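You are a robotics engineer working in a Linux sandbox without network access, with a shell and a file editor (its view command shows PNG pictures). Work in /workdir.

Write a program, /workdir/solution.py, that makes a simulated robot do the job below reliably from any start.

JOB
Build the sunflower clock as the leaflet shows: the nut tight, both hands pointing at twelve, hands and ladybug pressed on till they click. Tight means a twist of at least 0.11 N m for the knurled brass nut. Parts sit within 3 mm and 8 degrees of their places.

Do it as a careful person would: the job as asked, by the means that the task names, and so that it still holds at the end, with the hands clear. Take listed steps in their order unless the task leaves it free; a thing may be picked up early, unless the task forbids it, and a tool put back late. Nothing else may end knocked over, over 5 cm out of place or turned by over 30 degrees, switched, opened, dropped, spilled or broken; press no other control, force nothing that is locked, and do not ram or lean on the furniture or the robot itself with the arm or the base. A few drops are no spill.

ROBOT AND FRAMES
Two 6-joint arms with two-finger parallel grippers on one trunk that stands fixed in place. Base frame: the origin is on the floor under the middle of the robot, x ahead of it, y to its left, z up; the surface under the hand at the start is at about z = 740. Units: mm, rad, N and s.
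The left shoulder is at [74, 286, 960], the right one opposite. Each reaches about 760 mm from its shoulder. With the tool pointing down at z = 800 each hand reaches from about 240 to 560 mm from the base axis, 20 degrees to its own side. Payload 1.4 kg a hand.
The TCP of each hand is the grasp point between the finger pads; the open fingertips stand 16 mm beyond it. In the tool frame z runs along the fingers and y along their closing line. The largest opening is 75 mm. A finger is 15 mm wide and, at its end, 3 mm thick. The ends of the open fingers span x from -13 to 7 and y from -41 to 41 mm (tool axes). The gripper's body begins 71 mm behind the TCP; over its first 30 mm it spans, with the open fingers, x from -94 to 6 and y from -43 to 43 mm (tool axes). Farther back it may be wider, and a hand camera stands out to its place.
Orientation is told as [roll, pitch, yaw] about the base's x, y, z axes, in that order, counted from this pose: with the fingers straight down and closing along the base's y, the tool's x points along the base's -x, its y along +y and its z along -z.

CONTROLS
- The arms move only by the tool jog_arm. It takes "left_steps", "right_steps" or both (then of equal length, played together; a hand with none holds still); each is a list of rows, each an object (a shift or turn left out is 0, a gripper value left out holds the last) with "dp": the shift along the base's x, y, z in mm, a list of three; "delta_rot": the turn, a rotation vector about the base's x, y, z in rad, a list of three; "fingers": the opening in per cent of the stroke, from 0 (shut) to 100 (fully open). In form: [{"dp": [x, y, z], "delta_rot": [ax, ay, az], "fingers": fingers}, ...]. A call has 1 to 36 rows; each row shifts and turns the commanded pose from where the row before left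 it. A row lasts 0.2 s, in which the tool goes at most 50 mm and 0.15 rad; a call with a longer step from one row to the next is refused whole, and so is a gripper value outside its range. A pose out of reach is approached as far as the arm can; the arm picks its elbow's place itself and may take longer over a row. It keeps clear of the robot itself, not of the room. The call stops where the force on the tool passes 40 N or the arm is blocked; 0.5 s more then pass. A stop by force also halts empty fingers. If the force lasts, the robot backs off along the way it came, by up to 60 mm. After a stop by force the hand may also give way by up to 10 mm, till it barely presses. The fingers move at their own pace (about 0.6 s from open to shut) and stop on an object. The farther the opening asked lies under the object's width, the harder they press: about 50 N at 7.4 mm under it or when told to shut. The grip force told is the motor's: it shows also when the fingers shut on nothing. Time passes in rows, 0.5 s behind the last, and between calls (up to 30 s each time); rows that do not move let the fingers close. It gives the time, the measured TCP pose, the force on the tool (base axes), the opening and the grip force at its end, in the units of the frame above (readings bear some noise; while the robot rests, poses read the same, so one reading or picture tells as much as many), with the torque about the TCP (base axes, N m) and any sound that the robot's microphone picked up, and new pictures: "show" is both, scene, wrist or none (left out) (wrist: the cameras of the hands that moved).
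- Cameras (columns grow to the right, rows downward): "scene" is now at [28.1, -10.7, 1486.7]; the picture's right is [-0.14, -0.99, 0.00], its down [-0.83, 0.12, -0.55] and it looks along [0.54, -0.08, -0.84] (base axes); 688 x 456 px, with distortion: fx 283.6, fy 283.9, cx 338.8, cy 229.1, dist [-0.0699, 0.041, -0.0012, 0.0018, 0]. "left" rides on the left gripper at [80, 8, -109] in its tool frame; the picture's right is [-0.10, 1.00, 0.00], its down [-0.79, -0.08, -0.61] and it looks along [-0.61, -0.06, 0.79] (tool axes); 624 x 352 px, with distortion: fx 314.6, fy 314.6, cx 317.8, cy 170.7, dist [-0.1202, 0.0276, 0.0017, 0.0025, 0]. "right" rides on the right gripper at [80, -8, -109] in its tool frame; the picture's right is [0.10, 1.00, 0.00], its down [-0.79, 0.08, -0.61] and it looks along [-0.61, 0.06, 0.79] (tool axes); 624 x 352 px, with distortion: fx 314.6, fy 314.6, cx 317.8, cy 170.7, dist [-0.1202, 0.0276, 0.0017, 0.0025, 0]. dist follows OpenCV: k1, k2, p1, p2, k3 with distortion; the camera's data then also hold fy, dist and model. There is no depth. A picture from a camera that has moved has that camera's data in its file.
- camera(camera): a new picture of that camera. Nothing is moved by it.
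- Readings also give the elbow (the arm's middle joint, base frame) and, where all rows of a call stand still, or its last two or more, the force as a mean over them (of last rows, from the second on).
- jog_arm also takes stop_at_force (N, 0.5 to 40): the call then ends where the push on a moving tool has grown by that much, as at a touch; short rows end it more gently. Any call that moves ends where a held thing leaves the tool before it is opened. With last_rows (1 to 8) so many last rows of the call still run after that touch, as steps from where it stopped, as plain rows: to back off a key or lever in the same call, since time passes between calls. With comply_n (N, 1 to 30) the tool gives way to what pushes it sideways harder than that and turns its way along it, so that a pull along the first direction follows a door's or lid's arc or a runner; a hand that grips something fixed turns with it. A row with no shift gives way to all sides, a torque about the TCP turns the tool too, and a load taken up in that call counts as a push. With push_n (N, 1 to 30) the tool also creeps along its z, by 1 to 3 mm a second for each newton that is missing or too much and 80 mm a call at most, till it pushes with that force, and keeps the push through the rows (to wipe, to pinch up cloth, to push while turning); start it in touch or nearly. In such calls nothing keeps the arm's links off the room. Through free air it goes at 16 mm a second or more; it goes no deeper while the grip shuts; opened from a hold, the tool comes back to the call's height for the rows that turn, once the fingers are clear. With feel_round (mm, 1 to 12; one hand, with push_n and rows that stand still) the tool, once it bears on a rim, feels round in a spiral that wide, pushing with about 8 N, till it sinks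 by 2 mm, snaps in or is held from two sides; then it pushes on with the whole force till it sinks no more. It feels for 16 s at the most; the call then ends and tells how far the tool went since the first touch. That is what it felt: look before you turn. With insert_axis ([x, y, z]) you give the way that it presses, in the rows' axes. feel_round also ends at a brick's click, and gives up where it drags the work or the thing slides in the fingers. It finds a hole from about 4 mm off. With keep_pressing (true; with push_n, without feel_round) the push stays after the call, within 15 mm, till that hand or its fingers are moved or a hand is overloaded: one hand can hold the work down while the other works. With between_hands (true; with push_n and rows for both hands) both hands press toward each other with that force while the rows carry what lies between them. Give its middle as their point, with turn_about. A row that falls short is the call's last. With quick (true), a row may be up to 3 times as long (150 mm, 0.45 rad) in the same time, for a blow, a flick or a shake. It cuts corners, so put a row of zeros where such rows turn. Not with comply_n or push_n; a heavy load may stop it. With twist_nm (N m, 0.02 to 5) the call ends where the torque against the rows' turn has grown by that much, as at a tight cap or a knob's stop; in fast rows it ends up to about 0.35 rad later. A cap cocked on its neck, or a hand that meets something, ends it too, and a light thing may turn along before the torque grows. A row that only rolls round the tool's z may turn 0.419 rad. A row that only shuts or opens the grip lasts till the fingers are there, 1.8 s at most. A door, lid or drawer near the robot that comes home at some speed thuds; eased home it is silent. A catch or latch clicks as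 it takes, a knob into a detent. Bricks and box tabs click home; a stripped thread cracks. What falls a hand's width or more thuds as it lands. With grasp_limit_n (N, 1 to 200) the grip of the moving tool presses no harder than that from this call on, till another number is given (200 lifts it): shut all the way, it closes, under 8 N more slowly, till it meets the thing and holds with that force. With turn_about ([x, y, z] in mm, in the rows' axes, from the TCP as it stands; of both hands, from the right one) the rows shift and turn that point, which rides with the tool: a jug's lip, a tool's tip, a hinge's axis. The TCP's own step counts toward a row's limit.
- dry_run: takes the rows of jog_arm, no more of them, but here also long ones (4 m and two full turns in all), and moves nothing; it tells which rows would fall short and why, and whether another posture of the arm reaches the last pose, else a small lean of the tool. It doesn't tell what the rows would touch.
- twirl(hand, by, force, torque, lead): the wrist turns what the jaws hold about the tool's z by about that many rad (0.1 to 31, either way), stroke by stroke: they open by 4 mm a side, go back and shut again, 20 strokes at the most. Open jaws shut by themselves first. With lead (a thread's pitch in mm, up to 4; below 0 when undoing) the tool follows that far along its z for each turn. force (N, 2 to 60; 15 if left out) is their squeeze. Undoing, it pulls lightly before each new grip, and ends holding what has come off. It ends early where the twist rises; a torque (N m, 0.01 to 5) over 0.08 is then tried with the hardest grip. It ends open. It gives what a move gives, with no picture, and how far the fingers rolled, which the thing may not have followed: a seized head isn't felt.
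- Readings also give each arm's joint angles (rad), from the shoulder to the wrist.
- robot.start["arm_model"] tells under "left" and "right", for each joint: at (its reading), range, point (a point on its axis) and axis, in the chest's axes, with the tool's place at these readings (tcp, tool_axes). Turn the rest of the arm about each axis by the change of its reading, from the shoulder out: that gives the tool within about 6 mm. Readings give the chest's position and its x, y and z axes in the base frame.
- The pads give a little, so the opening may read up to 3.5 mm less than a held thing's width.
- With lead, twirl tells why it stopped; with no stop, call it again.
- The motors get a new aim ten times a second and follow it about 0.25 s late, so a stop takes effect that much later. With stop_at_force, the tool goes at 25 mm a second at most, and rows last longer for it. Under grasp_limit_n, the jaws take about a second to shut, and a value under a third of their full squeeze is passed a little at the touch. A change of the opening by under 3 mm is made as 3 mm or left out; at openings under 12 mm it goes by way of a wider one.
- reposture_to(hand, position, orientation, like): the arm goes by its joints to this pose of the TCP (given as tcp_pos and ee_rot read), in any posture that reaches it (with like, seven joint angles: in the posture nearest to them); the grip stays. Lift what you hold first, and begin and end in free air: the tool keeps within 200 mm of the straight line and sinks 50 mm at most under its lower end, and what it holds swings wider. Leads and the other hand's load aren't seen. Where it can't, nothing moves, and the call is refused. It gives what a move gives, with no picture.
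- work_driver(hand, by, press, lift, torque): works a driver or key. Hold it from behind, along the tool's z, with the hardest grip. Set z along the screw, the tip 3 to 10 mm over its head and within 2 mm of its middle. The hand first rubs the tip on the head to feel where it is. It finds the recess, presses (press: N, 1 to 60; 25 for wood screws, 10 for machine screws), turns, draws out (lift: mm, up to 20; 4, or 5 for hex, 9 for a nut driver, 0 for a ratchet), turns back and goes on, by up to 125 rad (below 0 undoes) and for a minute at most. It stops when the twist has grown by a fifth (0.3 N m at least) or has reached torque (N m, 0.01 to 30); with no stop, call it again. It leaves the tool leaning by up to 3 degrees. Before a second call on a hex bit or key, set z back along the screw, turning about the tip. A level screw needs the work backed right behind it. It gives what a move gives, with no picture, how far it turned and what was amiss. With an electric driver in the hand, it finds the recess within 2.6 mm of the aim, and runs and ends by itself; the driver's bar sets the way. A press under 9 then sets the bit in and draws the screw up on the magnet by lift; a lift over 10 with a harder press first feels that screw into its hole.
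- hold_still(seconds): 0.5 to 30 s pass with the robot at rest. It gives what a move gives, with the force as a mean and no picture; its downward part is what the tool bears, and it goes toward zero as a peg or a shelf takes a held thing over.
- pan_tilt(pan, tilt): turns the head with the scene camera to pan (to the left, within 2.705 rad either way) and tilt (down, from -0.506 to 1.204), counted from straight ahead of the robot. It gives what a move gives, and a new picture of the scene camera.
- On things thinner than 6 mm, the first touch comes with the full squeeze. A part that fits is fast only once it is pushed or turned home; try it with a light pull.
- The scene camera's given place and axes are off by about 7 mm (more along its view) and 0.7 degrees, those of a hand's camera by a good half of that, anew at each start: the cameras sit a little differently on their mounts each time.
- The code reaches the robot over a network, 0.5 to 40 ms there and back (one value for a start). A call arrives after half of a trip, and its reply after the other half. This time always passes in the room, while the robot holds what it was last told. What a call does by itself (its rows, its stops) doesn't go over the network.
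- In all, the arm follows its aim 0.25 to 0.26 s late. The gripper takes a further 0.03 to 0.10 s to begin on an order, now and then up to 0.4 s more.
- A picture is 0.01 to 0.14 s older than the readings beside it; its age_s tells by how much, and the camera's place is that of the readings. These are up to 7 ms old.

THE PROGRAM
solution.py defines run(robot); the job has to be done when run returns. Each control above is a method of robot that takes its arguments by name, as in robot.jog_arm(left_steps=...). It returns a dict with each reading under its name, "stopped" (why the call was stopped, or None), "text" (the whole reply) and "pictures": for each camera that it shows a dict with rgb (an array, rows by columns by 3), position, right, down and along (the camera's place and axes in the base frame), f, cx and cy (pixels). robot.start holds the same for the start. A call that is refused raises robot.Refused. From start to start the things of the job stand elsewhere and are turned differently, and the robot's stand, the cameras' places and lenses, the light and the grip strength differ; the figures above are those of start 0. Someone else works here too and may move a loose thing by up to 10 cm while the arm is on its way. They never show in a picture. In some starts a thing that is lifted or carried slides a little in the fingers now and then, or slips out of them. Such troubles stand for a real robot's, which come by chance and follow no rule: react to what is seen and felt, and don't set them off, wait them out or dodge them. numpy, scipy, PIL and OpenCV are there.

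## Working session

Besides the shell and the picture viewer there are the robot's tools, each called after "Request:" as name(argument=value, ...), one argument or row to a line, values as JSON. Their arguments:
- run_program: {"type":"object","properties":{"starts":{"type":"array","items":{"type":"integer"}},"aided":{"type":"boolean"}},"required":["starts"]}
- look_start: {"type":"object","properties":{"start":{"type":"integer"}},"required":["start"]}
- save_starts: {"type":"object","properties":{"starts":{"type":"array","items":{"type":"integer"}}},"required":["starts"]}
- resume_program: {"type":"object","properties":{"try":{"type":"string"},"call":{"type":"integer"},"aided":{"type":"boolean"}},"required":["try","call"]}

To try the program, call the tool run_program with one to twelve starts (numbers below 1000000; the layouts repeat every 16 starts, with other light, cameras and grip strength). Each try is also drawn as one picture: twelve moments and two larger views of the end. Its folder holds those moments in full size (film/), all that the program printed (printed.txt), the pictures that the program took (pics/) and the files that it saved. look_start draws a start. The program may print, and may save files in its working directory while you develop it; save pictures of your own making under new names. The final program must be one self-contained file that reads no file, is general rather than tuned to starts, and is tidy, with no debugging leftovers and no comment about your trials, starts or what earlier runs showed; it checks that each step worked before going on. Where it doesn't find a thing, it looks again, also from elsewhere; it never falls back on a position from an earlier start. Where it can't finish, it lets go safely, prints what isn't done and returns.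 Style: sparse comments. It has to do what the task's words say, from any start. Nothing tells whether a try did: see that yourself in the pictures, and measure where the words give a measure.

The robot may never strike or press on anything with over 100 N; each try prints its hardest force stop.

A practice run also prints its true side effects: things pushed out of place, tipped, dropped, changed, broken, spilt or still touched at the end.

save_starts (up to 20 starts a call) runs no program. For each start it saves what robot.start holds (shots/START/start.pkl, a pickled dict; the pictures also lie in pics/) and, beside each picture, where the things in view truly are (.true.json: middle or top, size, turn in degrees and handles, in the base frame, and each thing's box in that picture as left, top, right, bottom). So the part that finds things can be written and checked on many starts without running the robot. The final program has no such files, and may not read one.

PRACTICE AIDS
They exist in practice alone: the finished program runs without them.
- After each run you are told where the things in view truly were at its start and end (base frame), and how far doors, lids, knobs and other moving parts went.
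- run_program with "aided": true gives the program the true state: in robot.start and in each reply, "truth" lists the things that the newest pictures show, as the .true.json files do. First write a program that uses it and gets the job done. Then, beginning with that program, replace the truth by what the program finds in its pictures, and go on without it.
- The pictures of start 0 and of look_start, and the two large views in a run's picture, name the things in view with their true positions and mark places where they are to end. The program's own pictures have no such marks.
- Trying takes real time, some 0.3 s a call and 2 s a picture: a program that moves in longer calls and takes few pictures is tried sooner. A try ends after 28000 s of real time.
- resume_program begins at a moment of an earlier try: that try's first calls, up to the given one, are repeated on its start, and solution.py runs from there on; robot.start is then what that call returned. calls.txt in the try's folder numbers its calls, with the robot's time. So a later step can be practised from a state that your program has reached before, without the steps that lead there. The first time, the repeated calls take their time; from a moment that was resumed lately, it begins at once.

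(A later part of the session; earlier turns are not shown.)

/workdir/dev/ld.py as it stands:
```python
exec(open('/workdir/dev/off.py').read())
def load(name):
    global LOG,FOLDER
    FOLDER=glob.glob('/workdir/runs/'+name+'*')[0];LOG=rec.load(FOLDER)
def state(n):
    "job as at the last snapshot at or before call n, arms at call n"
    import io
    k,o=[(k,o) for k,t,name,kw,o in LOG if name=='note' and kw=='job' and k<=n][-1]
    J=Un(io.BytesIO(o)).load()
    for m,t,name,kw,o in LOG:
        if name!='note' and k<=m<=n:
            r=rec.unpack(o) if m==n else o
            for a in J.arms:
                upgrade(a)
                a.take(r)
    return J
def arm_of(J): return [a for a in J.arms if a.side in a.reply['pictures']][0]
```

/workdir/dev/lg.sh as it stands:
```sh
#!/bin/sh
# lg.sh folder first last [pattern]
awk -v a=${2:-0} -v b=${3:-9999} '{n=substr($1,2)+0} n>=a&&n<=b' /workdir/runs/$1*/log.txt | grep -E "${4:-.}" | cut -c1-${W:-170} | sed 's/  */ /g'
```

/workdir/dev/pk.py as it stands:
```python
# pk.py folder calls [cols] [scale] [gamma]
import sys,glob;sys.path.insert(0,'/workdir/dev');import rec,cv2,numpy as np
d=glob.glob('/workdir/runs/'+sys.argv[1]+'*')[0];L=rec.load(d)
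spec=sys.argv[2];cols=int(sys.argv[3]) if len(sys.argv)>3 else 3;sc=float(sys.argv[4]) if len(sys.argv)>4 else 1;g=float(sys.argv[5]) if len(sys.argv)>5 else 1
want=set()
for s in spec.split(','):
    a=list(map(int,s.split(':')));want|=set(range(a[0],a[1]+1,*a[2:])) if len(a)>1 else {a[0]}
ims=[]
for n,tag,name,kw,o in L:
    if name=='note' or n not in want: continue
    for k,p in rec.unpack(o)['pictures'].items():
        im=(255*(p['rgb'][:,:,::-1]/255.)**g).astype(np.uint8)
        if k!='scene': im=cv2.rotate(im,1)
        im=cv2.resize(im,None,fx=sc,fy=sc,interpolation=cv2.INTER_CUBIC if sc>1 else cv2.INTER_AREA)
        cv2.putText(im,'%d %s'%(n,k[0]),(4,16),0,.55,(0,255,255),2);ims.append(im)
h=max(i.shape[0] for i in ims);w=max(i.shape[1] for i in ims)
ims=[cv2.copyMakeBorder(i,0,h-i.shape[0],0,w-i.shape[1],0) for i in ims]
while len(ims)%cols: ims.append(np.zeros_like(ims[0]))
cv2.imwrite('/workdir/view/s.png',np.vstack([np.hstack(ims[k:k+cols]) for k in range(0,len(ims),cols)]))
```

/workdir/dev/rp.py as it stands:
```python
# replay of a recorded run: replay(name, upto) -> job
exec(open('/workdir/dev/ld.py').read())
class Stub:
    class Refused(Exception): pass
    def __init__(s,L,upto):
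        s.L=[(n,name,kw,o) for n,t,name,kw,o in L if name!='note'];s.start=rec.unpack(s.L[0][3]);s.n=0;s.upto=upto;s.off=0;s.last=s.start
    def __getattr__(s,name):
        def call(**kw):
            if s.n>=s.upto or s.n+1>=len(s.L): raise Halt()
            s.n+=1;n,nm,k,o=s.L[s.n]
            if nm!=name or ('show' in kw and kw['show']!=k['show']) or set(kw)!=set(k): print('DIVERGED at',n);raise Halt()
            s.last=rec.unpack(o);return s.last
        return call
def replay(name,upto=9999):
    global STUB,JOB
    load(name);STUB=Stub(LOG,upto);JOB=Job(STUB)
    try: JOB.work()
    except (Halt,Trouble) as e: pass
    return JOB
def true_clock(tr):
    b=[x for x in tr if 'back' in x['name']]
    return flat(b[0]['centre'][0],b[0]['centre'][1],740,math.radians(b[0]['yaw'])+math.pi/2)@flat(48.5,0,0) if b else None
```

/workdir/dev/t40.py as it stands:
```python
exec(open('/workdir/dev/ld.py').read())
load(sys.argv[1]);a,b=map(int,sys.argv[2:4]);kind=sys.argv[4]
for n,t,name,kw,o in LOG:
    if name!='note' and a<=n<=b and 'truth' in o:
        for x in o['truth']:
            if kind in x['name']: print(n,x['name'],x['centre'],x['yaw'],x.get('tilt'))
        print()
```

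```bash
cd /workdir && W=190 dev/lg.sh 040_start68 293 455 | grep -v "settled [oyl]" | head -190
```

```text
[293] clock 0.67 484 [-0.6 0.2 -0.3 -0.1 -0. 0.1]
[293] PLAN dial [ 515.8 -382.2] ('right', 0.0, 1.05) seat [0. 0.] via None
[294] clock 0.75 964 [-0.1 -0.6 -1.2 0.1 -0.2 0.2]
[295] clock 0.78 792 [ 2.3 0.6 -0.1 0.6 -0.5 -0. ]
[295] PLAN dial [ 515.8 -382.2] ('right', 0.0, 1.05) seat [0. 0.] via None
[296] dial lead 0.29
[296] dial 1.00 157 [ 4.3 -3.5 0. -0.3 0.4 -0.7]
[297] dial lead 0.29
[297] dial 1.00 139 [-1.3 0.6 -0.7 -0.2 0.3 0. ]
[298] miss [-0.6 0.1 -1.1 -0. 0.2 -0.1]
[299] dial lead 0.18
[299] dial 0.61 82 [ 0.4 0.4 0.5 1.8 -0.3 -0.1]
[300] clock 0.67 75 [-1.2 -1.4 1.8 -0.4 -0.3 0.1]
[300] dial lead 0.29
[300] dial 0.90 121 [ 0.4 0.4 1.6 -1.6 -0.1 0.1]
[300] SLID 2.7 px
[300] over [ 2.1 4.3 66.2 -0.9 0.1 0. ]
[301] clock 0.62 97 [-1.1 1.8 0.4 -0.2 0.1 0.3]
[301] dial lead 0.31
[301] dial 0.90 120 [-0. 0.1 0. -0.1 -0.1 -0. ]
[301] hover [ 2.1 -3.8 44. -0.2 0.2 -0.2]
[302] clock 0.63 122 [-1.1 -0.4 -1.1 -0.3 0.3 -0.1]
[302] dial lead 0.30
[302] dial 0.87 117 [-0.1 0.1 0. -0.1 -0.1 -0. ]
[302] hover [-0.8 -1.1 28.2 0.1 -0. -0.1]
[305] aimed [0. 0.] [ 1.1 -0.5 23.9 0.2 -0.4 -0.1]
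[308] landed 6.0 [ 1.7 -0.7 4.1] [ 1.1 -0.4 2.8 0.2 -0.6 -0. ] [-1.9, -1.8, 2.0] 
[309] turned [-0.3 1.7 2. 0.5 0.2 -0.4]
[313] clock 0.69 236 [ 1.5 0.6 0.9 0.4 0.2 -0.2]
[313] settled dial 0.80 140 [-0.5 0.3 0.9 0.5 -0.3 -0. ]
[313] PLAN nut [ 273.5 -360.5] ('right', 0.0, 1.05) seat [0. 0.] via None
[314] rack 0.86 0.28 z 741.7 [-9.4 -5.1 1.7 -0.5 -0.7 6. ]
[314] nut 0.73 73 [-0.2 -0.2 0. 0. 0. -0.8]
[314] nut 0.72 72 [-0. 0. 0. 0. -0. -0.3]
[315] nut 0.48 45 [-0.4 -1.2 -0. -0. -0. -0.9]
[317] miss [-1.1 0.4 0.2 -0. -0. 0.2]
[318] nut 0.44 33 [ 0.1 -0.8 0. 0. 0. 0.5]
[319] clock 0.75 305 [ 1.6 -2.3 -1.6 0.3 -0.3 -0.2]
[319] nut 0.70 52 [-0. 0.1 0.3 0. -0. 0.5]
[319] nut 0.71 53 [-0.4 -0.8 1.5 -1. 0.6 1.3]
[319] nut 0.70 52 [ 0.3 0.7 0.5 9.3 -5.4 0.5]
[319] nut 0.72 54 [-0.5 -0.7 0.1 -9.2 5.3 0.2]
[319] over [-4.2 2.3 48.2 -0.6 0.6 0.5]
[320] clock 0.74 280 [-0.4 2.1 0.5 0.2 -0.1 0.2]
[320] nut 0.78 59 [ 0. 0. 0.3 0.1 -0. 0.1]
[320] nut 0.79 60 [-0.5 -0.9 1.6 -0.9 0.6 1.6]
[320] nut 0.78 59 [ 0.4 0.7 0.5 9.5 -5.5 0.2]
[320] nut 0.78 59 [-0.4 -0.7 0.1 -9.1 5.3 0.1]
[320] hover [ 1.7 -1.1 30.1 -0.2 -0.3 -0.2]
[321] clock 0.75 278 [-0.4 0.2 -0.7 0.2 0. -0.1]
[321] nut 0.67 51 [ 0. 0. 0.1 -0.1 0. -0.1]
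[321] nut 0.65 49 [-0.2 -0.4 0.8 -0.6 0.3 1.4]
[321] nut 0.67 51 [ 0.4 0.7 0.4 9.2 -5.4 0.2]
[321] nut 0.68 51 [-0.4 -0.7 0. -9.4 5.3 -0.1]
[321] hover [ 1.3 -0.4 23.4 -0.2 -0.3 -0.3]
[325] aimed [0. 0.] [-0.2 -0.8 16.3 -0.7 0.4 -0.2]
[327] landed None [-0.9 -2.2 11.3] [-0.3 -1.8 8.8 -1.2 0.6 -0.1] [-2.6, -1.1, 3.6] 
[330] clock 0.67 301 [ 0.3 -2.8 1.8 -0.7 0.2 -0.4]
[330] settled nut 0.31 73 [ 0.2 0.3 -0.5 -0.2 0.1 -0. ]
[333] stroke 4.1 -0.03 [ 1.9 -1.3 1.2]
[336] clock 0.68 313 [ 0.4 -0.3 0.1 -0. -0.1 -0. ]
[336] settled nut 0.51 75 [ 0.7 0.1 -0.3 0.5 1. 0. ]
[339] stroke 8.2 0.06 [ 4. -1.8 2.6]
[342] clock 0.70 329 [-0.1 -0.8 0.5 -0. -0. -0.1]
[342] settled nut 0.48 75 [ 0.6 0.1 -0.4 0.3 1. 0. ]
[345] stroke 12.3 0.05 [ 5.4 -1.7 2.2]
[348] clock 0.64 302 [-0.3 0.3 -0.6 -0.1 0.1 0.1]
[348] settled nut 0.59 76 [ 0.5 -0.3 -1.7 0.5 0.9 0. ]
[351] stop 15.1 -0.03 stopped in row 24 (right hand)
[352] slow 15.13 0.132 lead 0.014
[352] twist [5.6] 
[353] slow 15.26 0.133 lead 0.015
[353] twist [0.4] 
[354] slow 15.39 0.131 lead 0.016
[354] twist [3.5] 
[355] stroke 16.3 0.10 [ 2.8 -0.9 3.6]
[358] clock 0.62 292 [-0. -0.5 -0.3 0.1 0. -0.2]
[358] settled nut 0.59 75 [ 0.8 0. -1.7 0.4 1.2 0. ]
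[362] stroke 20.4 0.03 [ 5.1 -3. 2.5]
[365] clock 0.67 303 [ 0.3 -0.3 0.5 0. 0. 0. ]
[365] settled nut 0.49 76 [ 0.5 -0.2 -2.1 0.3 0.7 0. ]
[369] stroke 24.5 0.06 [ 3.3 -1.1 1.2]
[372] clock 0.64 304 [-0.3 -0.3 -0.6 -0.1 -0.1 -0.2]
[372] settled nut 0.67 75 [ 1. 0.1 -2.8 0.2 1.2 0. ]
[375] stroke 28.6 0.04 [ 6.1 -2.3 1.1]
[378] clock 0.64 295 [-0.4 -0.2 0.4 0. 0. 0.1]
[378] settled nut 0.63 77 [ 0.9 -0.3 -3.4 0.5 1.2 0. ]
[381] stroke 32.7 0.06 [ 4.4 -3. 2.9]
[384] clock 0.64 298 [-0. -0.1 -0.4 -0. 0.1 -0. ]
[384] settled nut 0.63 75 [ 0.8 -0.5 -3.9 0.5 1.2 0. ]
[387] stroke 36.8 0.01 [ 4. -1.8 1.7]
[390] clock 0.59 280 [ 0.2 -0.3 0.3 -0.1 -0. -0.1]
[390] settled nut 0.65 76 [ 0.6 -1. -4.5 0.7 1.2 0. ]
[393] stop 37.8 -0.06 stopped in row 11 (right hand)
[394] slow 37.81 0.109 lead 0.039
[397] twist [13.5 11.5 10.4 8.5] 
[398] slow 37.93 0.101 lead 0.045
[402] twist [21.5 16.5 20.5 16.5 15.5] 
[405] PLAN hour hand [ 312.5 -350.9] ('right', 0.0, 0) seat [0. 0.] via None
[406] rack 0.78 0.40 z 742.2 [-0.8 2. 0.5 0. 0.1 0. ]
[406] hour hand 0.84 85 [-0.1 0. 0. -0. -0.1 -0.2]
[407] hour hand 0.78 70 [-2. -0.9 -0. -0. 0. 0. ]
[408] miss [ 0.5 1.1 0.2 0.1 -0.1 -0.3]
[409] hour hand 0.62 40 [ 0.3 -0.6 0. -0. 0.2 1.3]
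[410] clock 0.76 360 [-0.7 0.7 0.2 0.1 -0.3 0. ]
[410] hour hand 0.75 48 [-0.2 0. -0. -0. -0. -0.1]
[410] hour hand 0.76 49 [-0.3 0. 0. -0. 0. -0.1]
[410] hour hand 0.76 49 [ 0.6 0. 0.2 -0. -11.2 -0.1]
[410] hour hand 0.75 52 [-1.1 0.1 -0.1 -0. 11.1 -0.1]
[410] over [-1.4 2.4 37.6 0.1 0.5 0. ]
[411] clock 0.74 326 [-0.8 1.1 -0.3 0. -0.1 0.2]
[411] hour hand 0.74 47 [-0.2 -0. 0. -0. 0.1 0.1]
[411] hour hand 0.74 47 [-0.4 -0. 0.3 -0. 0.3 0.1]
[411] hour hand 0.73 44 [ 0.6 -0. 0.3 -0. -11.1 0. ]
[411] hour hand 0.71 48 [-1.1 0. -0.1 -0. 11. 0. ]
[411] hover [ 3.3 -2.4 23.9 0.2 0.4 -0.3]
[417] aimed [0. 0.] [-1.7 -0.9 17. 0.8 1.7 -0.2]
[421] aimed [0. 0.] [-1.1 -0.1 15.7 0.8 1.8 -0.1]
[425] landed None [-1.7 -0.2 3.9] [-1.6 -0.1 2.2 0.9 1.8 -0.2] [-0.4, -0.5, 4.0] 
[426] press 12 [-1.1, -1.6, 10.1] [ 0.3 -0.9 -1.1]
[427] press 17 [0.3, -0.4, 13.2] [ 0.3 -0.8 -1.5]
[428] press 23 [0.9, 0.2, 18.6] snap [ 0.7 -0.9 -2.9]
[431] clock 0.75 331 [ 0.5 1.3 -0.8 0.2 -0.2 0.2]
[431] settled hour hand 0.86 89 [ 0.1 -0.6 0.1 0. -0.4 -0.3]
[431] PLAN minute hand [ 356.2 -345.5] ('right', 0.0, 0) seat [0. 0.] via None
[432] rack 0.82 0.51 z 741.2 [ 2.3 1.5 -1. -0.1 1.3 0.1]
[432] minute hand 0.94 116 [-2. 0.1 0.1 -0. -0.2 0.1]
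[433] minute hand 0.96 104 [-1.4 -0.7 0.1 0. -0.2 -0.2]
[434] miss [ 1. 1.9 -0.7 0.3 0.1 0.2]
[435] minute hand 0.78 63 [ 0.2 -0.4 0.1 -0. -0.6 1.4]
[436] clock 0.76 368 [-0. -2.3 0.8 -0.3 0.3 -0.2]
[436] minute hand 0.83 69 [-0.1 0.1 0.3 -0. -0.3 -0.2]
[436] minute hand 0.85 71 [-0.9 0. 1.7 -0. 0.4 -0.2]
[436] minute hand 0.85 70 [ 0.8 0.1 0.5 0. -11.4 -0.2]
[436] minute hand 0.82 69 [-0.9 0.1 0.2 0. 10.5 -0.2]
[436] over [-0.2 2.2 28.1 0.2 0.1 0.6]
[437] clock 0.80 355 [-0.5 1.1 -0.1 0.2 -0.2 0. ]
[437] minute hand 0.82 68 [ 0. 0. 0.2 0. -0.4 -0.1]
[437] minute hand 0.86 72 [-0.8 -0.1 1.6 0. 0.1 -0. ]
[437] minute hand 0.83 67 [ 0.9 -0. 0.4 0. -11.6 -0. ]
[437] minute hand 0.77 65 [-0.8 0. 0.1 0. 10.4 -0.1]
[437] hover [ 1.9 -1.1 14.7 0.2 0. -0.1]
[439] aimed [0. 0.] [ 0.7 0.4 7.8 0.5 0.7 -0. ]
[441] landed 6.799999999999997 [1.1 0.4 7.7] [ 1.2 0.1 7.3 0.4 0.6 -0.1] [-1.0, -0.1, 6.2] 
[443] clock 0.75 333 [ 0.2 -0.4 0.9 -0.1 -0. -0.2]
[443] minute hand 0.80 67 [-0.1 0. 0.4 0. -0.6 -0.1]
[443] minute hand 0.80 67 [-0.8 -0. 1.4 0. -0.4 -0.1]
[443] minute hand 0.81 66 [ 0.8 0. 0.5 0. -11.8 -0.1]
[443] minute hand 0.79 68 [-0.9 0.1 0.3 -0. 10. -0.2]
[443] hover [-0.2 -0.7 10.7 -0.1 0.2 0. ]
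[446] aimed [-0.2 0. ] [-0.1 -0.1 5.8 -0.1 0.6 0.1]
[449] landed None [-0.1 -0.1 5.4] [-0.5 -0.2 0.3 -0.3 0.9 -0. ] [0.5, 0.2, 5.2] 
[450] press 12 [-0.9, 0.3, 9.2] [-0.1 -0.6 -1.2]
[451] press 17 [0.1, 1.3, 14.0] [ 0.1 -0.6 -1.7]
[452] press 23 [-2.7, -0.9, 18.2] snap [-0. -0.5 -3.4]
[455] clock 0.80 381 [ 0.3 0.5 -0.5 0.3 0.1 0.3]
[455] settled minute hand 0.87 114 [ 0. 0.4 0.1 -0.2 -0.3 -0.3]
[455] PLAN ladybug [ 301.3 -184.7] ('right', 0.0, 0) seat [-172. 0.] via None
```

```bash
cd /workdir && cat dev/calls.py; python dev/calls.py 040_start68 468 478 | cut -c1-330; cat > /tmp/q.py <<'EOF'
exec(open('/workdir/dev/rp.py').read())
load('040_start68')
for n,t,name,kw,o in LOG:
    if name!='note' and n in (471,472,474,476,477): print(n,kw,'\n',o['text'][:900])
J=state(472);a=J.arms[0];np.set_printoptions(precision=3);print(a.q,a.chain.low,a.chain.high,a.offset,a.shift)
EOF
python /tmp/q.py
```

```text
# calls.py folder a b
exec(open('/workdir/dev/ld.py').read())
load(sys.argv[1]);a,b=map(int,sys.argv[2:4])
for n,t,name,kw,o in LOG:
    if name!='note' and a<=n<=b:
        s='left' if 'left_steps' in kw else 'right';rows=kw.get(s+'_steps',[])
        print(n,s[0],len(rows),np.sum([r.get('dp',[0,0,0]) for r in rows],0),o[s+'_tcp_pos'],o[s+'_ee_rot'],'F',o[s+'_contact_force'],'w',o[s+'_width'],o.get('heard',''),str(o.get('stopped') or '')[:90],'P'*len(o['pictures']))
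468 r 1 [-0.3  0.6 -3.2] [250.6, -49.1, 778.5] [-0.009, -0.017, 0.08] F [-0.6, -0.5, 2.7] w 19.6   
469 r 2 [ 0.6 -1.9 -2.8] [250.7, -49.5, 775.4] [-0.009, -0.019, 0.08] F [0.4, 0.2, 0.7] w 19.6   
470 r 2 [-1.1 -1.4 -5.1] [250.2, -49.7, 773.2] [-0.009, -0.019, 0.079] F [-1.4, -0.4, 4.5] w 19.6   
471 r 5 [-0.  -6.9 -9.8] [250.3, -49.9, 772.8] [-0.01, -0.021, 0.08] F [0.8, 0.9, 11.1] w 19.6   
472 r 5 [-0.9 -3.7 -6.5] [250.3, -49.9, 772.8] [-0.01, -0.021, 0.08] F [0.7, 0.2, 10.5] w 19.6   
473 r 5 [-1.3 -6.1 -8.5] [250.3, -49.9, 772.8] [-0.01, -0.021, 0.08] F [0.8, 0.9, 10.6] w 19.6   
474 r 5 [-1.8 -7.3 -9.7] [250.3, -49.9, 772.8] [-0.01, -0.021, 0.08] F [0.7, 0.3, 10.1] w 19.6   
475 r 5 [0.  1.4 1.3] [250.3, -49.9, 772.8] [-0.014, -0.018, 0.08] F [-0.7, -1.1, 10.3] w 19.6   
476 r 2 [ 0.  -1.4 -1.3] [250.5, -50.1, 772.7] [-0.014, -0.018, 0.079] F [-0.4, -1.3, 10.9] w 19.6   
477 r 3 [ 4.6  0.9 17.7] [251.4, -51.3, 773.7] [-0.01, -0.018, 0.079] F [-0.6, 2.5, 0.1] w 19.6   P
478 r 1 [0.1 1.2 2.1] [251.4, -51.4, 774.0] [-0.009, -0.021, 0.077] F [0.0, 1.9, -1.3] w 19.6   
471 {'right_steps': [{'dp': [1.2, -0.2, 0.8], 'delta_rot': [-0.001, -0.0089, -0.0009]}, {'dp': [-0.4, -2.2, -3.6], 'delta_rot': [-0.0094, -0.0013, 0.0001]}, {'dp': [-0.4, -2.2, -3.5], 'delta_rot': [-0.0094, -0.0012, 0.0002]}, {'dp': [-0.4, -2.3, -3.5], 'delta_rot': [-0.0095, -0.0013, 0.0001]}, {'dp': [-0.0, -0.0, -0.0], 'delta_rot': [0.0, 0.0, 0.0]}], 'show': 'none'} 
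 t: 930.8
left_tcp_pos: [192.0, 508.9, 962.0]
left_ee_rot: [0.016, -0.039, 0.349]
left_contact_force: [-0.4, -1.1, -0.3]
left_moment: [0.01, 0.01, 0.02]
left_width: 52.4
left_grip_force: 0.1
left_joint angles: [-0.918, 0.005, 0.0, 1.885, 1.21, 1.564, -0.567]
left_elbow: [73.0, 317.2, 1224.0]
right_tcp_pos: [250.3, -49.9, 772.8]
right_ee_rot: [-0.01, -0.021, 0.08]
right_contact_force: [0.8, 0.9, 11.1]
right_moment: [0.02, -0.01, -0.02]
right_width: 19.6
right_grip_force: 59.2
right_joint angles: [0.836, 0.55, 0.0, 2.007, 0.578, 1.593, 0.756]
right_elbow: [166.0, -182.9, 1185.0]
right joints allow a turn about the tool's z of: [0.0, -1.92]
chest position: [-0.1, 0.2, 960.1]
chest axes: [[1.0, 0.0, 0.0001], [0.0, 1.0, 0.0], [-0.0001, 0.0, 1.0]]
head pan, tilt: [0.0, 1.051]
472 {'right_steps': [{'dp': [-0.1, -0.0, -1.1], 'delta_rot': [-0.0021, 0.0013, 0.0006]}, {'dp': [-0.3, -1.2, -1.8], 'delta_rot': [-0.0049, -0.0006, 0.0001]}, {'dp': [-0.2, -1.3, -1.8], 'delta_rot': [-0.005, -0.0007, 0.0001]}, {'dp': [-0.3, -1.2, -1.8], 'delta_rot': [-0.0049, -0.0007, 0.0002]}, {'dp': [0.0, -0.0, -0.0], 'delta_rot': [-0.0, 0.0, -0.0]}], 'show': 'none'} 
 t: 932.4
left_tcp_pos: [192.0, 508.9, 962.0]
left_ee_rot: [0.016, -0.039, 0.349]
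left_contact_force: [-0.4, 0.3, 0.2]
left_moment: [-0.02, 0.0, 0.02]
left_width: 52.4
left_grip_force: 0.1
left_joint angles: [-0.918, 0.005, 0.0, 1.885, 1.21, 1.564, -0.567]
left_elbow: [73.0, 317.2, 1224.0]
right_tcp_pos: [250.3, -49.9, 772.8]
right_ee_rot: [-0.01, -0.021, 0.08]
right_contact_force: [0.7, 0.2, 10.5]
right_moment: [0.0, -0.01, -0.01]
right_width: 19.6
right_grip_force: 58.6
right_joint angles: [0.836, 0.55, 0.0, 2.007, 0.578, 1.593, 0.756]
right_elbow: [166.0, -182.9, 1185.0]
right joints allow a turn about the tool's z of: [0.0, -1.92]
chest position: [-0.1, 0.2, 960.1]
chest axes: [[1.0, 0.0, 0.0001], [0.0, 1.0, 0.0], [-0.0001, 0.0, 1.0]]
head pan, tilt: [0.0, 1.051]
474 {'right_steps': [{'dp': [-0.4, -1.8, -2.5], 'delta_rot': [-0.007, -0.0009, 0.0003]}, {'dp': [-0.5, -1.8, -2.4], 'delta_rot': [-0.0069, -0.001, 0.0003]}, {'dp': [-0.4, -1.8, -2.4], 'delta_rot': [-0.007, -0.0009, 0.0004]}, {'dp': [-0.5, -1.9, -2.4], 'delta_rot': [-0.0069, -0.0009, 0.0004]}, {'dp': [0.0, 0.0, -0.0], 'delta_rot': [0.0, 0.0, -0.0]}], 'show': 'none'} 
 t: 934.7
left_tcp_pos: [192.0, 508.9, 962.0]
left_ee_rot: [0.016, -0.039, 0.349]
left_contact_force: [0.1, 0.3, -1.3]
left_moment: [-0.01, 0.01, -0.03]
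left_width: 52.4
left_grip_force: 0.0
left_joint angles: [-0.918, 0.005, 0.0, 1.885, 1.21, 1.564, -0.567]
left_elbow: [73.0, 317.2, 1224.0]
right_tcp_pos: [250.3, -49.9, 772.8]
right_ee_rot: [-0.01, -0.021, 0.08]
right_contact_force: [0.7, 0.3, 10.1]
right_moment: [0.04, 0.01, 0.01]
right_width: 19.6
right_grip_force: 58.9
right_joint angles: [0.836, 0.55, 0.0, 2.007, 0.578, 1.593, 0.756]
right_elbow: [166.0, -182.9, 1185.0]
right hand out of reach, approached as far as the arm can: row 1 (row 1: the arm would meet the robot's body; short by 3.0 mm and 0.0 rad)
right joints allow a turn about the tool's z of: [0.0, -1.92]
chest position: [-0.1, 0.2, 960.1]
chest axes: [[1.0, 0.0, 0.0001], [0.0, 1.0, 0.0], [-0.0001, 0.0, 1.0]]
head pan, ti
476 {'right_steps': [{'dp': [-0.0, -1.4, -1.3], 'delta_rot': [-0.0079, -0.0013, 0.0003]}, {'dp': [-0.0, -0.0, 0.0], 'delta_rot': [-0.0, -0.0, 0.0]}], 'show': 'none'} 
 t: 937.1
left_tcp_pos: [192.0, 508.9, 962.0]
left_ee_rot: [0.016, -0.039, 0.349]
left_contact_force: [0.0, 1.0, 0.4]
left_moment: [-0.03, 0.02, 0.03]
left_width: 52.4
left_grip_force: 0.1
left_joint angles: [-0.918, 0.005, 0.0, 1.885, 1.21, 1.564, -0.567]
left_elbow: [73.0, 317.2, 1224.0]
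right_tcp_pos: [250.5, -50.1, 772.7]
right_ee_rot: [-0.014, -0.018, 0.079]
right_contact_force: [-0.4, -1.3, 10.9]
right_moment: [0.03, 0.0, -0.07]
right_width: 19.6
right_grip_force: 58.7
right_joint angles: [0.834, 0.553, 0.0, 2.002, 0.583, 1.593, 0.756]
right_elbow: [166.0, -181.9, 1184.9]
right joints allow a turn about the tool's z of: [0.0, -1.92]
chest position: [-0.1, 0.2, 960.1]
chest axes: [[1.0, 0.0, 0.0001], [0.0, 1.0, 0.0], [-0.0001, 0.0, 1.0]]
head pan, tilt: [0.0, 1.051]
477 {'right_steps': [{'dp': [4.4, 0.9, 13.5], 'delta_rot': [0.017, -0.0045, -0.0036]}, {'dp': [0.2, 0.0, 4.2], 'delta_rot': [0.0028, 0.0003, 0.0006]}, {}], 'show': 'wrist'} 
 t: 938.3
left_tcp_pos: [192.0, 508.9, 962.0]
left_ee_rot: [0.016, -0.039, 0.349]
left_contact_force: [0.2, 0.1, -0.7]
left_moment: [0.03, -0.02, 0.03]
left_width: 52.4
left_grip_force: 0.0
left_joint angles: [-0.918, 0.005, 0.0, 1.885, 1.21, 1.564, -0.567]
left_elbow: [73.0, 317.2, 1224.0]
right_tcp_pos: [251.4, -51.3, 773.7]
right_ee_rot: [-0.01, -0.018, 0.079]
right_contact_force: [-0.6, 2.5, 0.1]
right_moment: [-0.02, -0.04, -0.01]
right_width: 19.6
right_grip_force: 58.6
right_joint angles: [0.829, 0.548, 0.0, 2.005, 0.583, 1.59, 0.752]
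right_elbow: [165.9, -183.9, 1185.0]
right joints allow a turn about the tool's z of: [1.222, -2.094]
chest position: [-0.0, 0.2, 960.1]
chest axes: [[1.0, 0.0, 0.0], [0.0, 1.0, 0.0], [0.0, 0.0, 1.0]]
head pan, tilt: [0.0, 1.051]
[0.835 0.55  2.008 0.575 1.592 0.755] [-2.583 -1.536  0.035 -1.536  0.035 -2.059] [3.019 2.059 3.054 1.536 3.107 2.059] [-0.009  0.001  0.015 -0.016 -0.017  0.026] [ 0.988 -1.666  3.931]
```

```bash
cd /workdir && W=190 dev/lg.sh 040_start66 320 390 | grep -v "settled [oyl]" | head -120; python dev/calls.py 040_start66 323 330 | cut -c1-250; python dev/t40.py 040_start66 323 345 dial; python dev/pk.py 040_start66 324,325,327,333,334,336,344,374,377 3 0.8 1
```

```text
[320] clock 0.73 365 [0.2 1.1 0. 0. 0.1 0.2]
[320] PLAN dial [ 579.6 -477.8] ('right', -0.35, 5.76) seat [0. 0.] via None
[321] clock 0.69 975 [ 1.3 -4.1 -2.1 -0.2 0.5 -0.1]
[322] clock 0.75 827 [ 0.1 2.3 0.3 0.3 -0.2 -0.2]
[322] PLAN dial [ 579.6 -477.8] ('right', -0.35, 5.76) seat [0. 0.] via None
[323] dial lead 0.26
[323] dial 1.00 145 [ 9.7 -0.3 1.4 -0.7 -0.1 -10.2]
[323] PLAN dial [ 589.3 -478.1] ('right', -0.5, 0.0) seat [0. 0.] via [350. 100.]
[324] dial lead 0.24
[324] dial 1.00 131 [ 0.1 -0.4 0.4 -0. -0.2 -0.2]
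[325] dial lead 0.26
[325] dial 0.99 120 [-0.5 -0.3 -0.8 -0. 0.1 0.2]
[326] miss [-0.4 0.2 -0.7 0.1 0.3 -0.2]
[327] dial lead 0.20
[327] dial 0.97 111 [ 0.7 -0.1 0.7 0.1 -0.3 0. ]
[328] TROUBLE the right arm was stopped: stopped in row 8 (right hand): the held thing left the tool; the commanded pose is now the measured one
[333] survey [] [('nut', array([ 303., -436.])), ('hou', array([ 345., -425.])), ('min', array([ 386., -414.])), ('dia', array([ 576., -358.])), ('lad', array([ 340., -230.]))]
[333] PLAN dial [ 575.8 -358.2] ('right', 0.0, 4.19) seat [0. 0.] via [350. 100.]
[334] clock 0.67 966 [-0. -2.3 -0.6 -0.2 0.1 0.3]
[335] clock 0.73 832 [ 0.3 1.5 0.6 0.2 -0.2 -0.4]
[335] PLAN dial [ 575.8 -358.2] ('right', 0.0, 4.19) seat [0. 0.] via [350. 100.]
[336] dial lead 0.02
[336] dial 0.00 16 [ 1.9 -1.8 0.4 -0. 0.1 134. ]
[336] TROUBLE the dial isn't where it was
[341] survey [] [('nut', array([ 307., -440.])), ('hou', array([ 349., -429.])), ('min', array([ 390., -418.])), ('dia', array([ 580., -358.])), ('lad', array([ 345., -231.]))]
[341] PLAN dial [ 579.8 -358.2] ('right', -0.35, 0.0) seat [0. 0.] via None
[342] clock 0.68 987 [ 0.3 -1.5 -0.4 -0.2 0.1 0.5]
[343] clock 0.71 828 [ 0. 1.5 0.3 0.1 -0.1 -0.5]
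[343] PLAN dial [ 579.8 -358.2] ('right', -0.35, 0.0) seat [0. 0.] via None
[344] dial lead 0.00
[344] dial 0.00 51 [ 0.2 -10.8 -0.8 -0.1 -0.1 -41.7]
[344] dial lead 0.14
[344] dial 0.92 115 [-10.4 -2.4 6.4 -1.3 -0.4 -7.5]
[344] PLAN dial [ 600.2 -365.8] None seat [0. 0.] via None
[344] SLIDE [-0. 0. 0.4 0. -0.4 -0.1] []
[345] clock 0.74 693 [ 0.1 -2.1 0.6 0.4 0.3 0.1]
[346] clock 0.76 587 [-1.2 2. -0. -0.2 -0.2 0.2]
[352] clock 0.76 568 [ 0.5 -1.3 0.2 0.2 0.2 -0. ]
[352] PLAN dial [ 600.2 -365.8] None seat [0. 0.] via None
[352] SLIDE [ 0. -0. -0.3 -0.2 -0.2 0. ] []
[353] clock 0.87 654 [-0.3 0.7 -0.6 0. 0.4 0.2]
[354] clock 0.79 582 [-0.5 -0.1 0.4 -0.2 -0.1 -0.3]
[356] TROUBLE the fingers don't get down to their place
[361] survey [] [('nut', array([ 307., -436.])), ('hou', array([ 349., -425.])), ('min', array([ 390., -414.])), ('dia', array([ 580., -354.])), ('lad', array([ 343., -228.]))]
[361] PLAN dial [ 579.8 -354.2] ('right', 0.0, 4.19) seat [0. 0.] via [350. 100.]
[362] clock 0.81 994 [ 0.7 -1.5 -0.6 -0.4 0.2 0.3]
[363] clock 0.79 807 [ 0.9 0.8 -0.3 0.2 -0.4 -0.5]
[363] PLAN dial [ 579.8 -354.2] ('right', 0.0, 4.19) seat [0. 0.] via [350. 100.]
[364] dial lead 0.01
[364] dial 0.00 10 [ -1.1 -0.9 0.1 -0. -0. 167.2]
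[364] TROUBLE the dial isn't where it was
[372] survey [('dial', 1)] [('nut', array([ 307., -436.])), ('hou', array([ 349., -425.])), ('min', array([ 390., -414.])), ('lad', array([ 345., -228.]))]
[373] clock 0.94 209 [-1.9 -1.4 -1.6 -0.1 0.5 0.4]
[373] settled dial 0.16 30 [-0.1 0.2 0.1 -0.1 -1.5 0.1]
[373] dial lead 0.04
[373] dial 0.52 86 [ 3.2 -2.1 -1.2 6. 4.9 170.1]
[373] dial lead 0.00
[373] dial 0.00 12 [-1.4 -5.5 -0.1 -7. 4.3 40. ]
[373] dial lead 0.02
[373] dial 0.00 45 [ -9.7 5.8 -2.1 -20.3 18.7 -176.4]
[373] dial lead 0.02
[373] dial 0.00 104 [-3.1 -1.3 -3.1 -0.7 0.4 1.4]
[373] dial lead 0.00
[373] dial 0.00 12 [-0.4 -0.6 -0.1 2.2 3.8 2.3]
[373] dial lead 0.01
[373] dial 0.00 37 [ 0.7 0.7 -1.5 3.4 -1.5 -1.3]
[373] HUNT dial [ 579.8 -354.2 755. ] 1
[374] clock 0.00 0 [-0. 0. -0. 0. -0. 0.]
[374] dial lead 0.04
[374] dial 0.51 85 [ 3. 2.3 -0.3 -2.8 4.3 -8.3]
[374] dial lead 0.00
[374] dial 0.00 49 [-7. 4.1 -1.4 -6.2 18.9 0. ]
[374] dial lead 0.00
[374] dial 0.00 11 [ 0.5 6.6 -0.9 6.7 -3.9 150.3]
[374] dial lead 0.03
[374] dial 0.00 22 [ -1.1 -5.3 0.4 -17.2 14.8 9.9]
[374] dial lead 0.03
[374] dial 0.00 12 [ 0.2 -2.9 0.3 -9.9 11.1 14.1]
[374] dial lead 0.00
[374] dial 0.00 11 [ 2.4 1.1 0.2 5.2 4.7 -113.1]
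[374] dial lead 0.05
[374] dial 0.50 85 [ 0.9 0.4 -0.2 -0.7 -0.2 -0.6]
[374] HUNT dial [ 579.8 -354.2 755. ] 0
[374] PLAN dial [ 593.5 -354.7] ('right', 0.25, 4.19) seat [0. 0.] via [350. 100.]
[375] clock 0.79 978 [ 0.8 1.3 1.8 0. -0. 0.2]
[376] clock 0.78 816 [ 0.9 0.8 -0.4 -0. -0.4 -0.5]
[376] PLAN dial [ 593.5 -354.7] ('right', 0.25, 4.19) seat [0. 0.] via [350. 100.]
[377] dial lead 0.00
[377] dial 0.00 5 [-1.9 -2.9 0.2 -2.1 2.7 41.7]
[377] TROUBLE the dial isn't where it was
[385] survey [('dial', 1)] [('nut', array([ 307., -436.])), ('hou', array([ 349., -425.])), ('min', array([ 390., -414.])), ('lad', array([ 345., -227.]))]
[386] clock 0.90 180 [-2.1 -2.7 -1.3 -0.1 0.2 0.5]
[386] settled dial 0.11 26 [-0.2 0.2 0.1 -0.2 -0.7 -0.1]
[386] dial lead 0.04
[386] dial 0.54 90 [ 2.2 -1.9 -1. 6.2 4.9 170.1]
[386] dial lead 0.01
[386] dial 0.00 13 [ 2.8 -2.3 0.4 1. -2.3 -3.7]
[386] dial lead 0.01
[386] dial 0.00 12 [ -2.6 2.8 -0.6 -5.5 -0.1 -157.1]
[386] dial lead 0.01
[386] dial 0.00 104 [ -4.2 -1.9 -4. -1. -0.7 -177.2]
[386] dial lead 0.00
[386] dial 0.00 10 [ 1.1 -0.6 0.5 -0. -0.1 42.8]
[386] dial lead 0.00
[386] dial 0.00 13 [ 0.6 -0.6 -0.8 -2.2 -0.9 -4.9]
[386] HUNT dial [ 593.7 -354.5 755. ] 1
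[387] clock 0.00 0 [-0. 0. -0. 0. -0. 0.]
[387] dial lead 0.06
[387] dial 0.51 88 [ 2. 2.5 -0.7 -2.8 4.5 -8.3]
[387] dial lead 0.00
[387] dial 0.00 55 [ -11.1 -5.1 -0.4 -21. -5.6 -152.1]
[387] dial lead 0.01
[387] dial 0.00 20 [ 1.4 -1.2 0. -18.7 2.1 57.9]
[387] dial lead 0.00
[387] dial 0.00 8 [ -0.8 3.6 -0.5 5.5 1.8 121.5]
[387] dial lead 0.00
[387] dial 0.00 11 [ 2.3 2.5 -0.4 8.8 -5.6 175.2]
[387] dial lead 0.07
[387] dial 0.52 91 [ 1.3 -0.1 -0.8 -0.7 -0.2 -0.6]
[387] HUNT dial [ 593.7 -354.5 755. ] 0
323 r 13 [ 143.7 -391.6  -11.1] [564.0, -467.5, 859.1] [-0.025, -0.33, -0.515] F [-1.7, -0.1, 0.0] w 57.6   P
324 r 7 [-4.4 -0.8 10.8] [560.2, -469.1, 858.3] [-0.03, -0.473, -0.166] F [2.1, -1.2, -0.4] w 57.6   P
325 r 5 [ 19.5   0.8 -64.4] [575.5, -470.0, 803.0] [-0.028, -0.464, -0.164] F [-2.2, 0.5, 0.8] w 57.6   P
326 r 4 [  8.   -4.2 -19.9] [585.7, -474.3, 786.0] [-0.033, -0.476, -0.155] F [-1.9, 0.6, -0.3] w 57.6   
327 r 2 [0 0 0] [585.4, -474.9, 784.9] [-0.033, -0.475, -0.154] F [-2.1, 1.2, 0.2] w 41.0   P
328 r 23 [-240.   568.5   -4.6] [593.9, -281.0, 851.8] [-0.016, -0.421, -0.113] F [0.4, 0.9, 0.4] w 0.0  stopped in row 8 (right hand): the held thing left the tool; the commanded pose is now the P
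329 r 2 [0. 0. 0.] [594.1, -280.3, 851.5] [-0.014, -0.421, -0.111] F [0.0, -0.2, 0.0] w 0.0   
330 r 1 [0 0 0] [594.1, -280.5, 851.5] [-0.014, -0.421, -0.111] F [0.6, -0.1, 1.1] w 9.9   
323 brown clock dial [589.0, -478.0, 771.0] -101.0 0

324 brown clock dial [589.0, -478.0, 771.0] -101.0 0

325 brown clock dial [589.0, -478.0, 771.0] -101.0 0

326 brown clock dial [589.0, -478.0, 771.0] -101.0 0

327 brown clock dial [589.0, -478.0, 771.0] -101.0 0

328 brown clock dial [603.0, -364.0, 752.0] -99.0 3

329 brown clock dial [603.0, -364.0, 752.0] -99.0 3

330 brown clock dial [603.0, -364.0, 752.0] -99.0 3

331 brown clock dial [603.0, -364.0, 752.0] -99.0 3

332 brown clock dial [603.0, -364.0, 752.0] -99.0 3

333 brown clock dial [603.0, -364.0, 752.0] -99.0 3

334 brown clock dial [603.0, -364.0, 752.0] -99.0 3

335 brown clock dial [603.0, -364.0, 752.0] -99.0 3

336 brown clock dial [603.0, -364.0, 752.0] -99.0 3

337 brown clock dial [603.0, -364.0, 752.0] -99.0 3

338 brown clock dial [603.0, -364.0, 752.0] -99.0 3

339 brown clock dial [603.0, -364.0, 752.0] -99.0 3

340 brown clock dial [603.0, -364.0, 752.0] -99.0 3

341 brown clock dial [603.0, -364.0, 752.0] -99.0 3

342 brown clock dial [603.0, -364.0, 752.0] -99.0 3

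343 brown clock dial [603.0, -364.0, 752.0] -99.0 3

344 brown clock dial [603.0, -364.0, 752.0] -99.0 3

345 brown clock dial [603.0, -364.0, 752.0] -99.0 3
```

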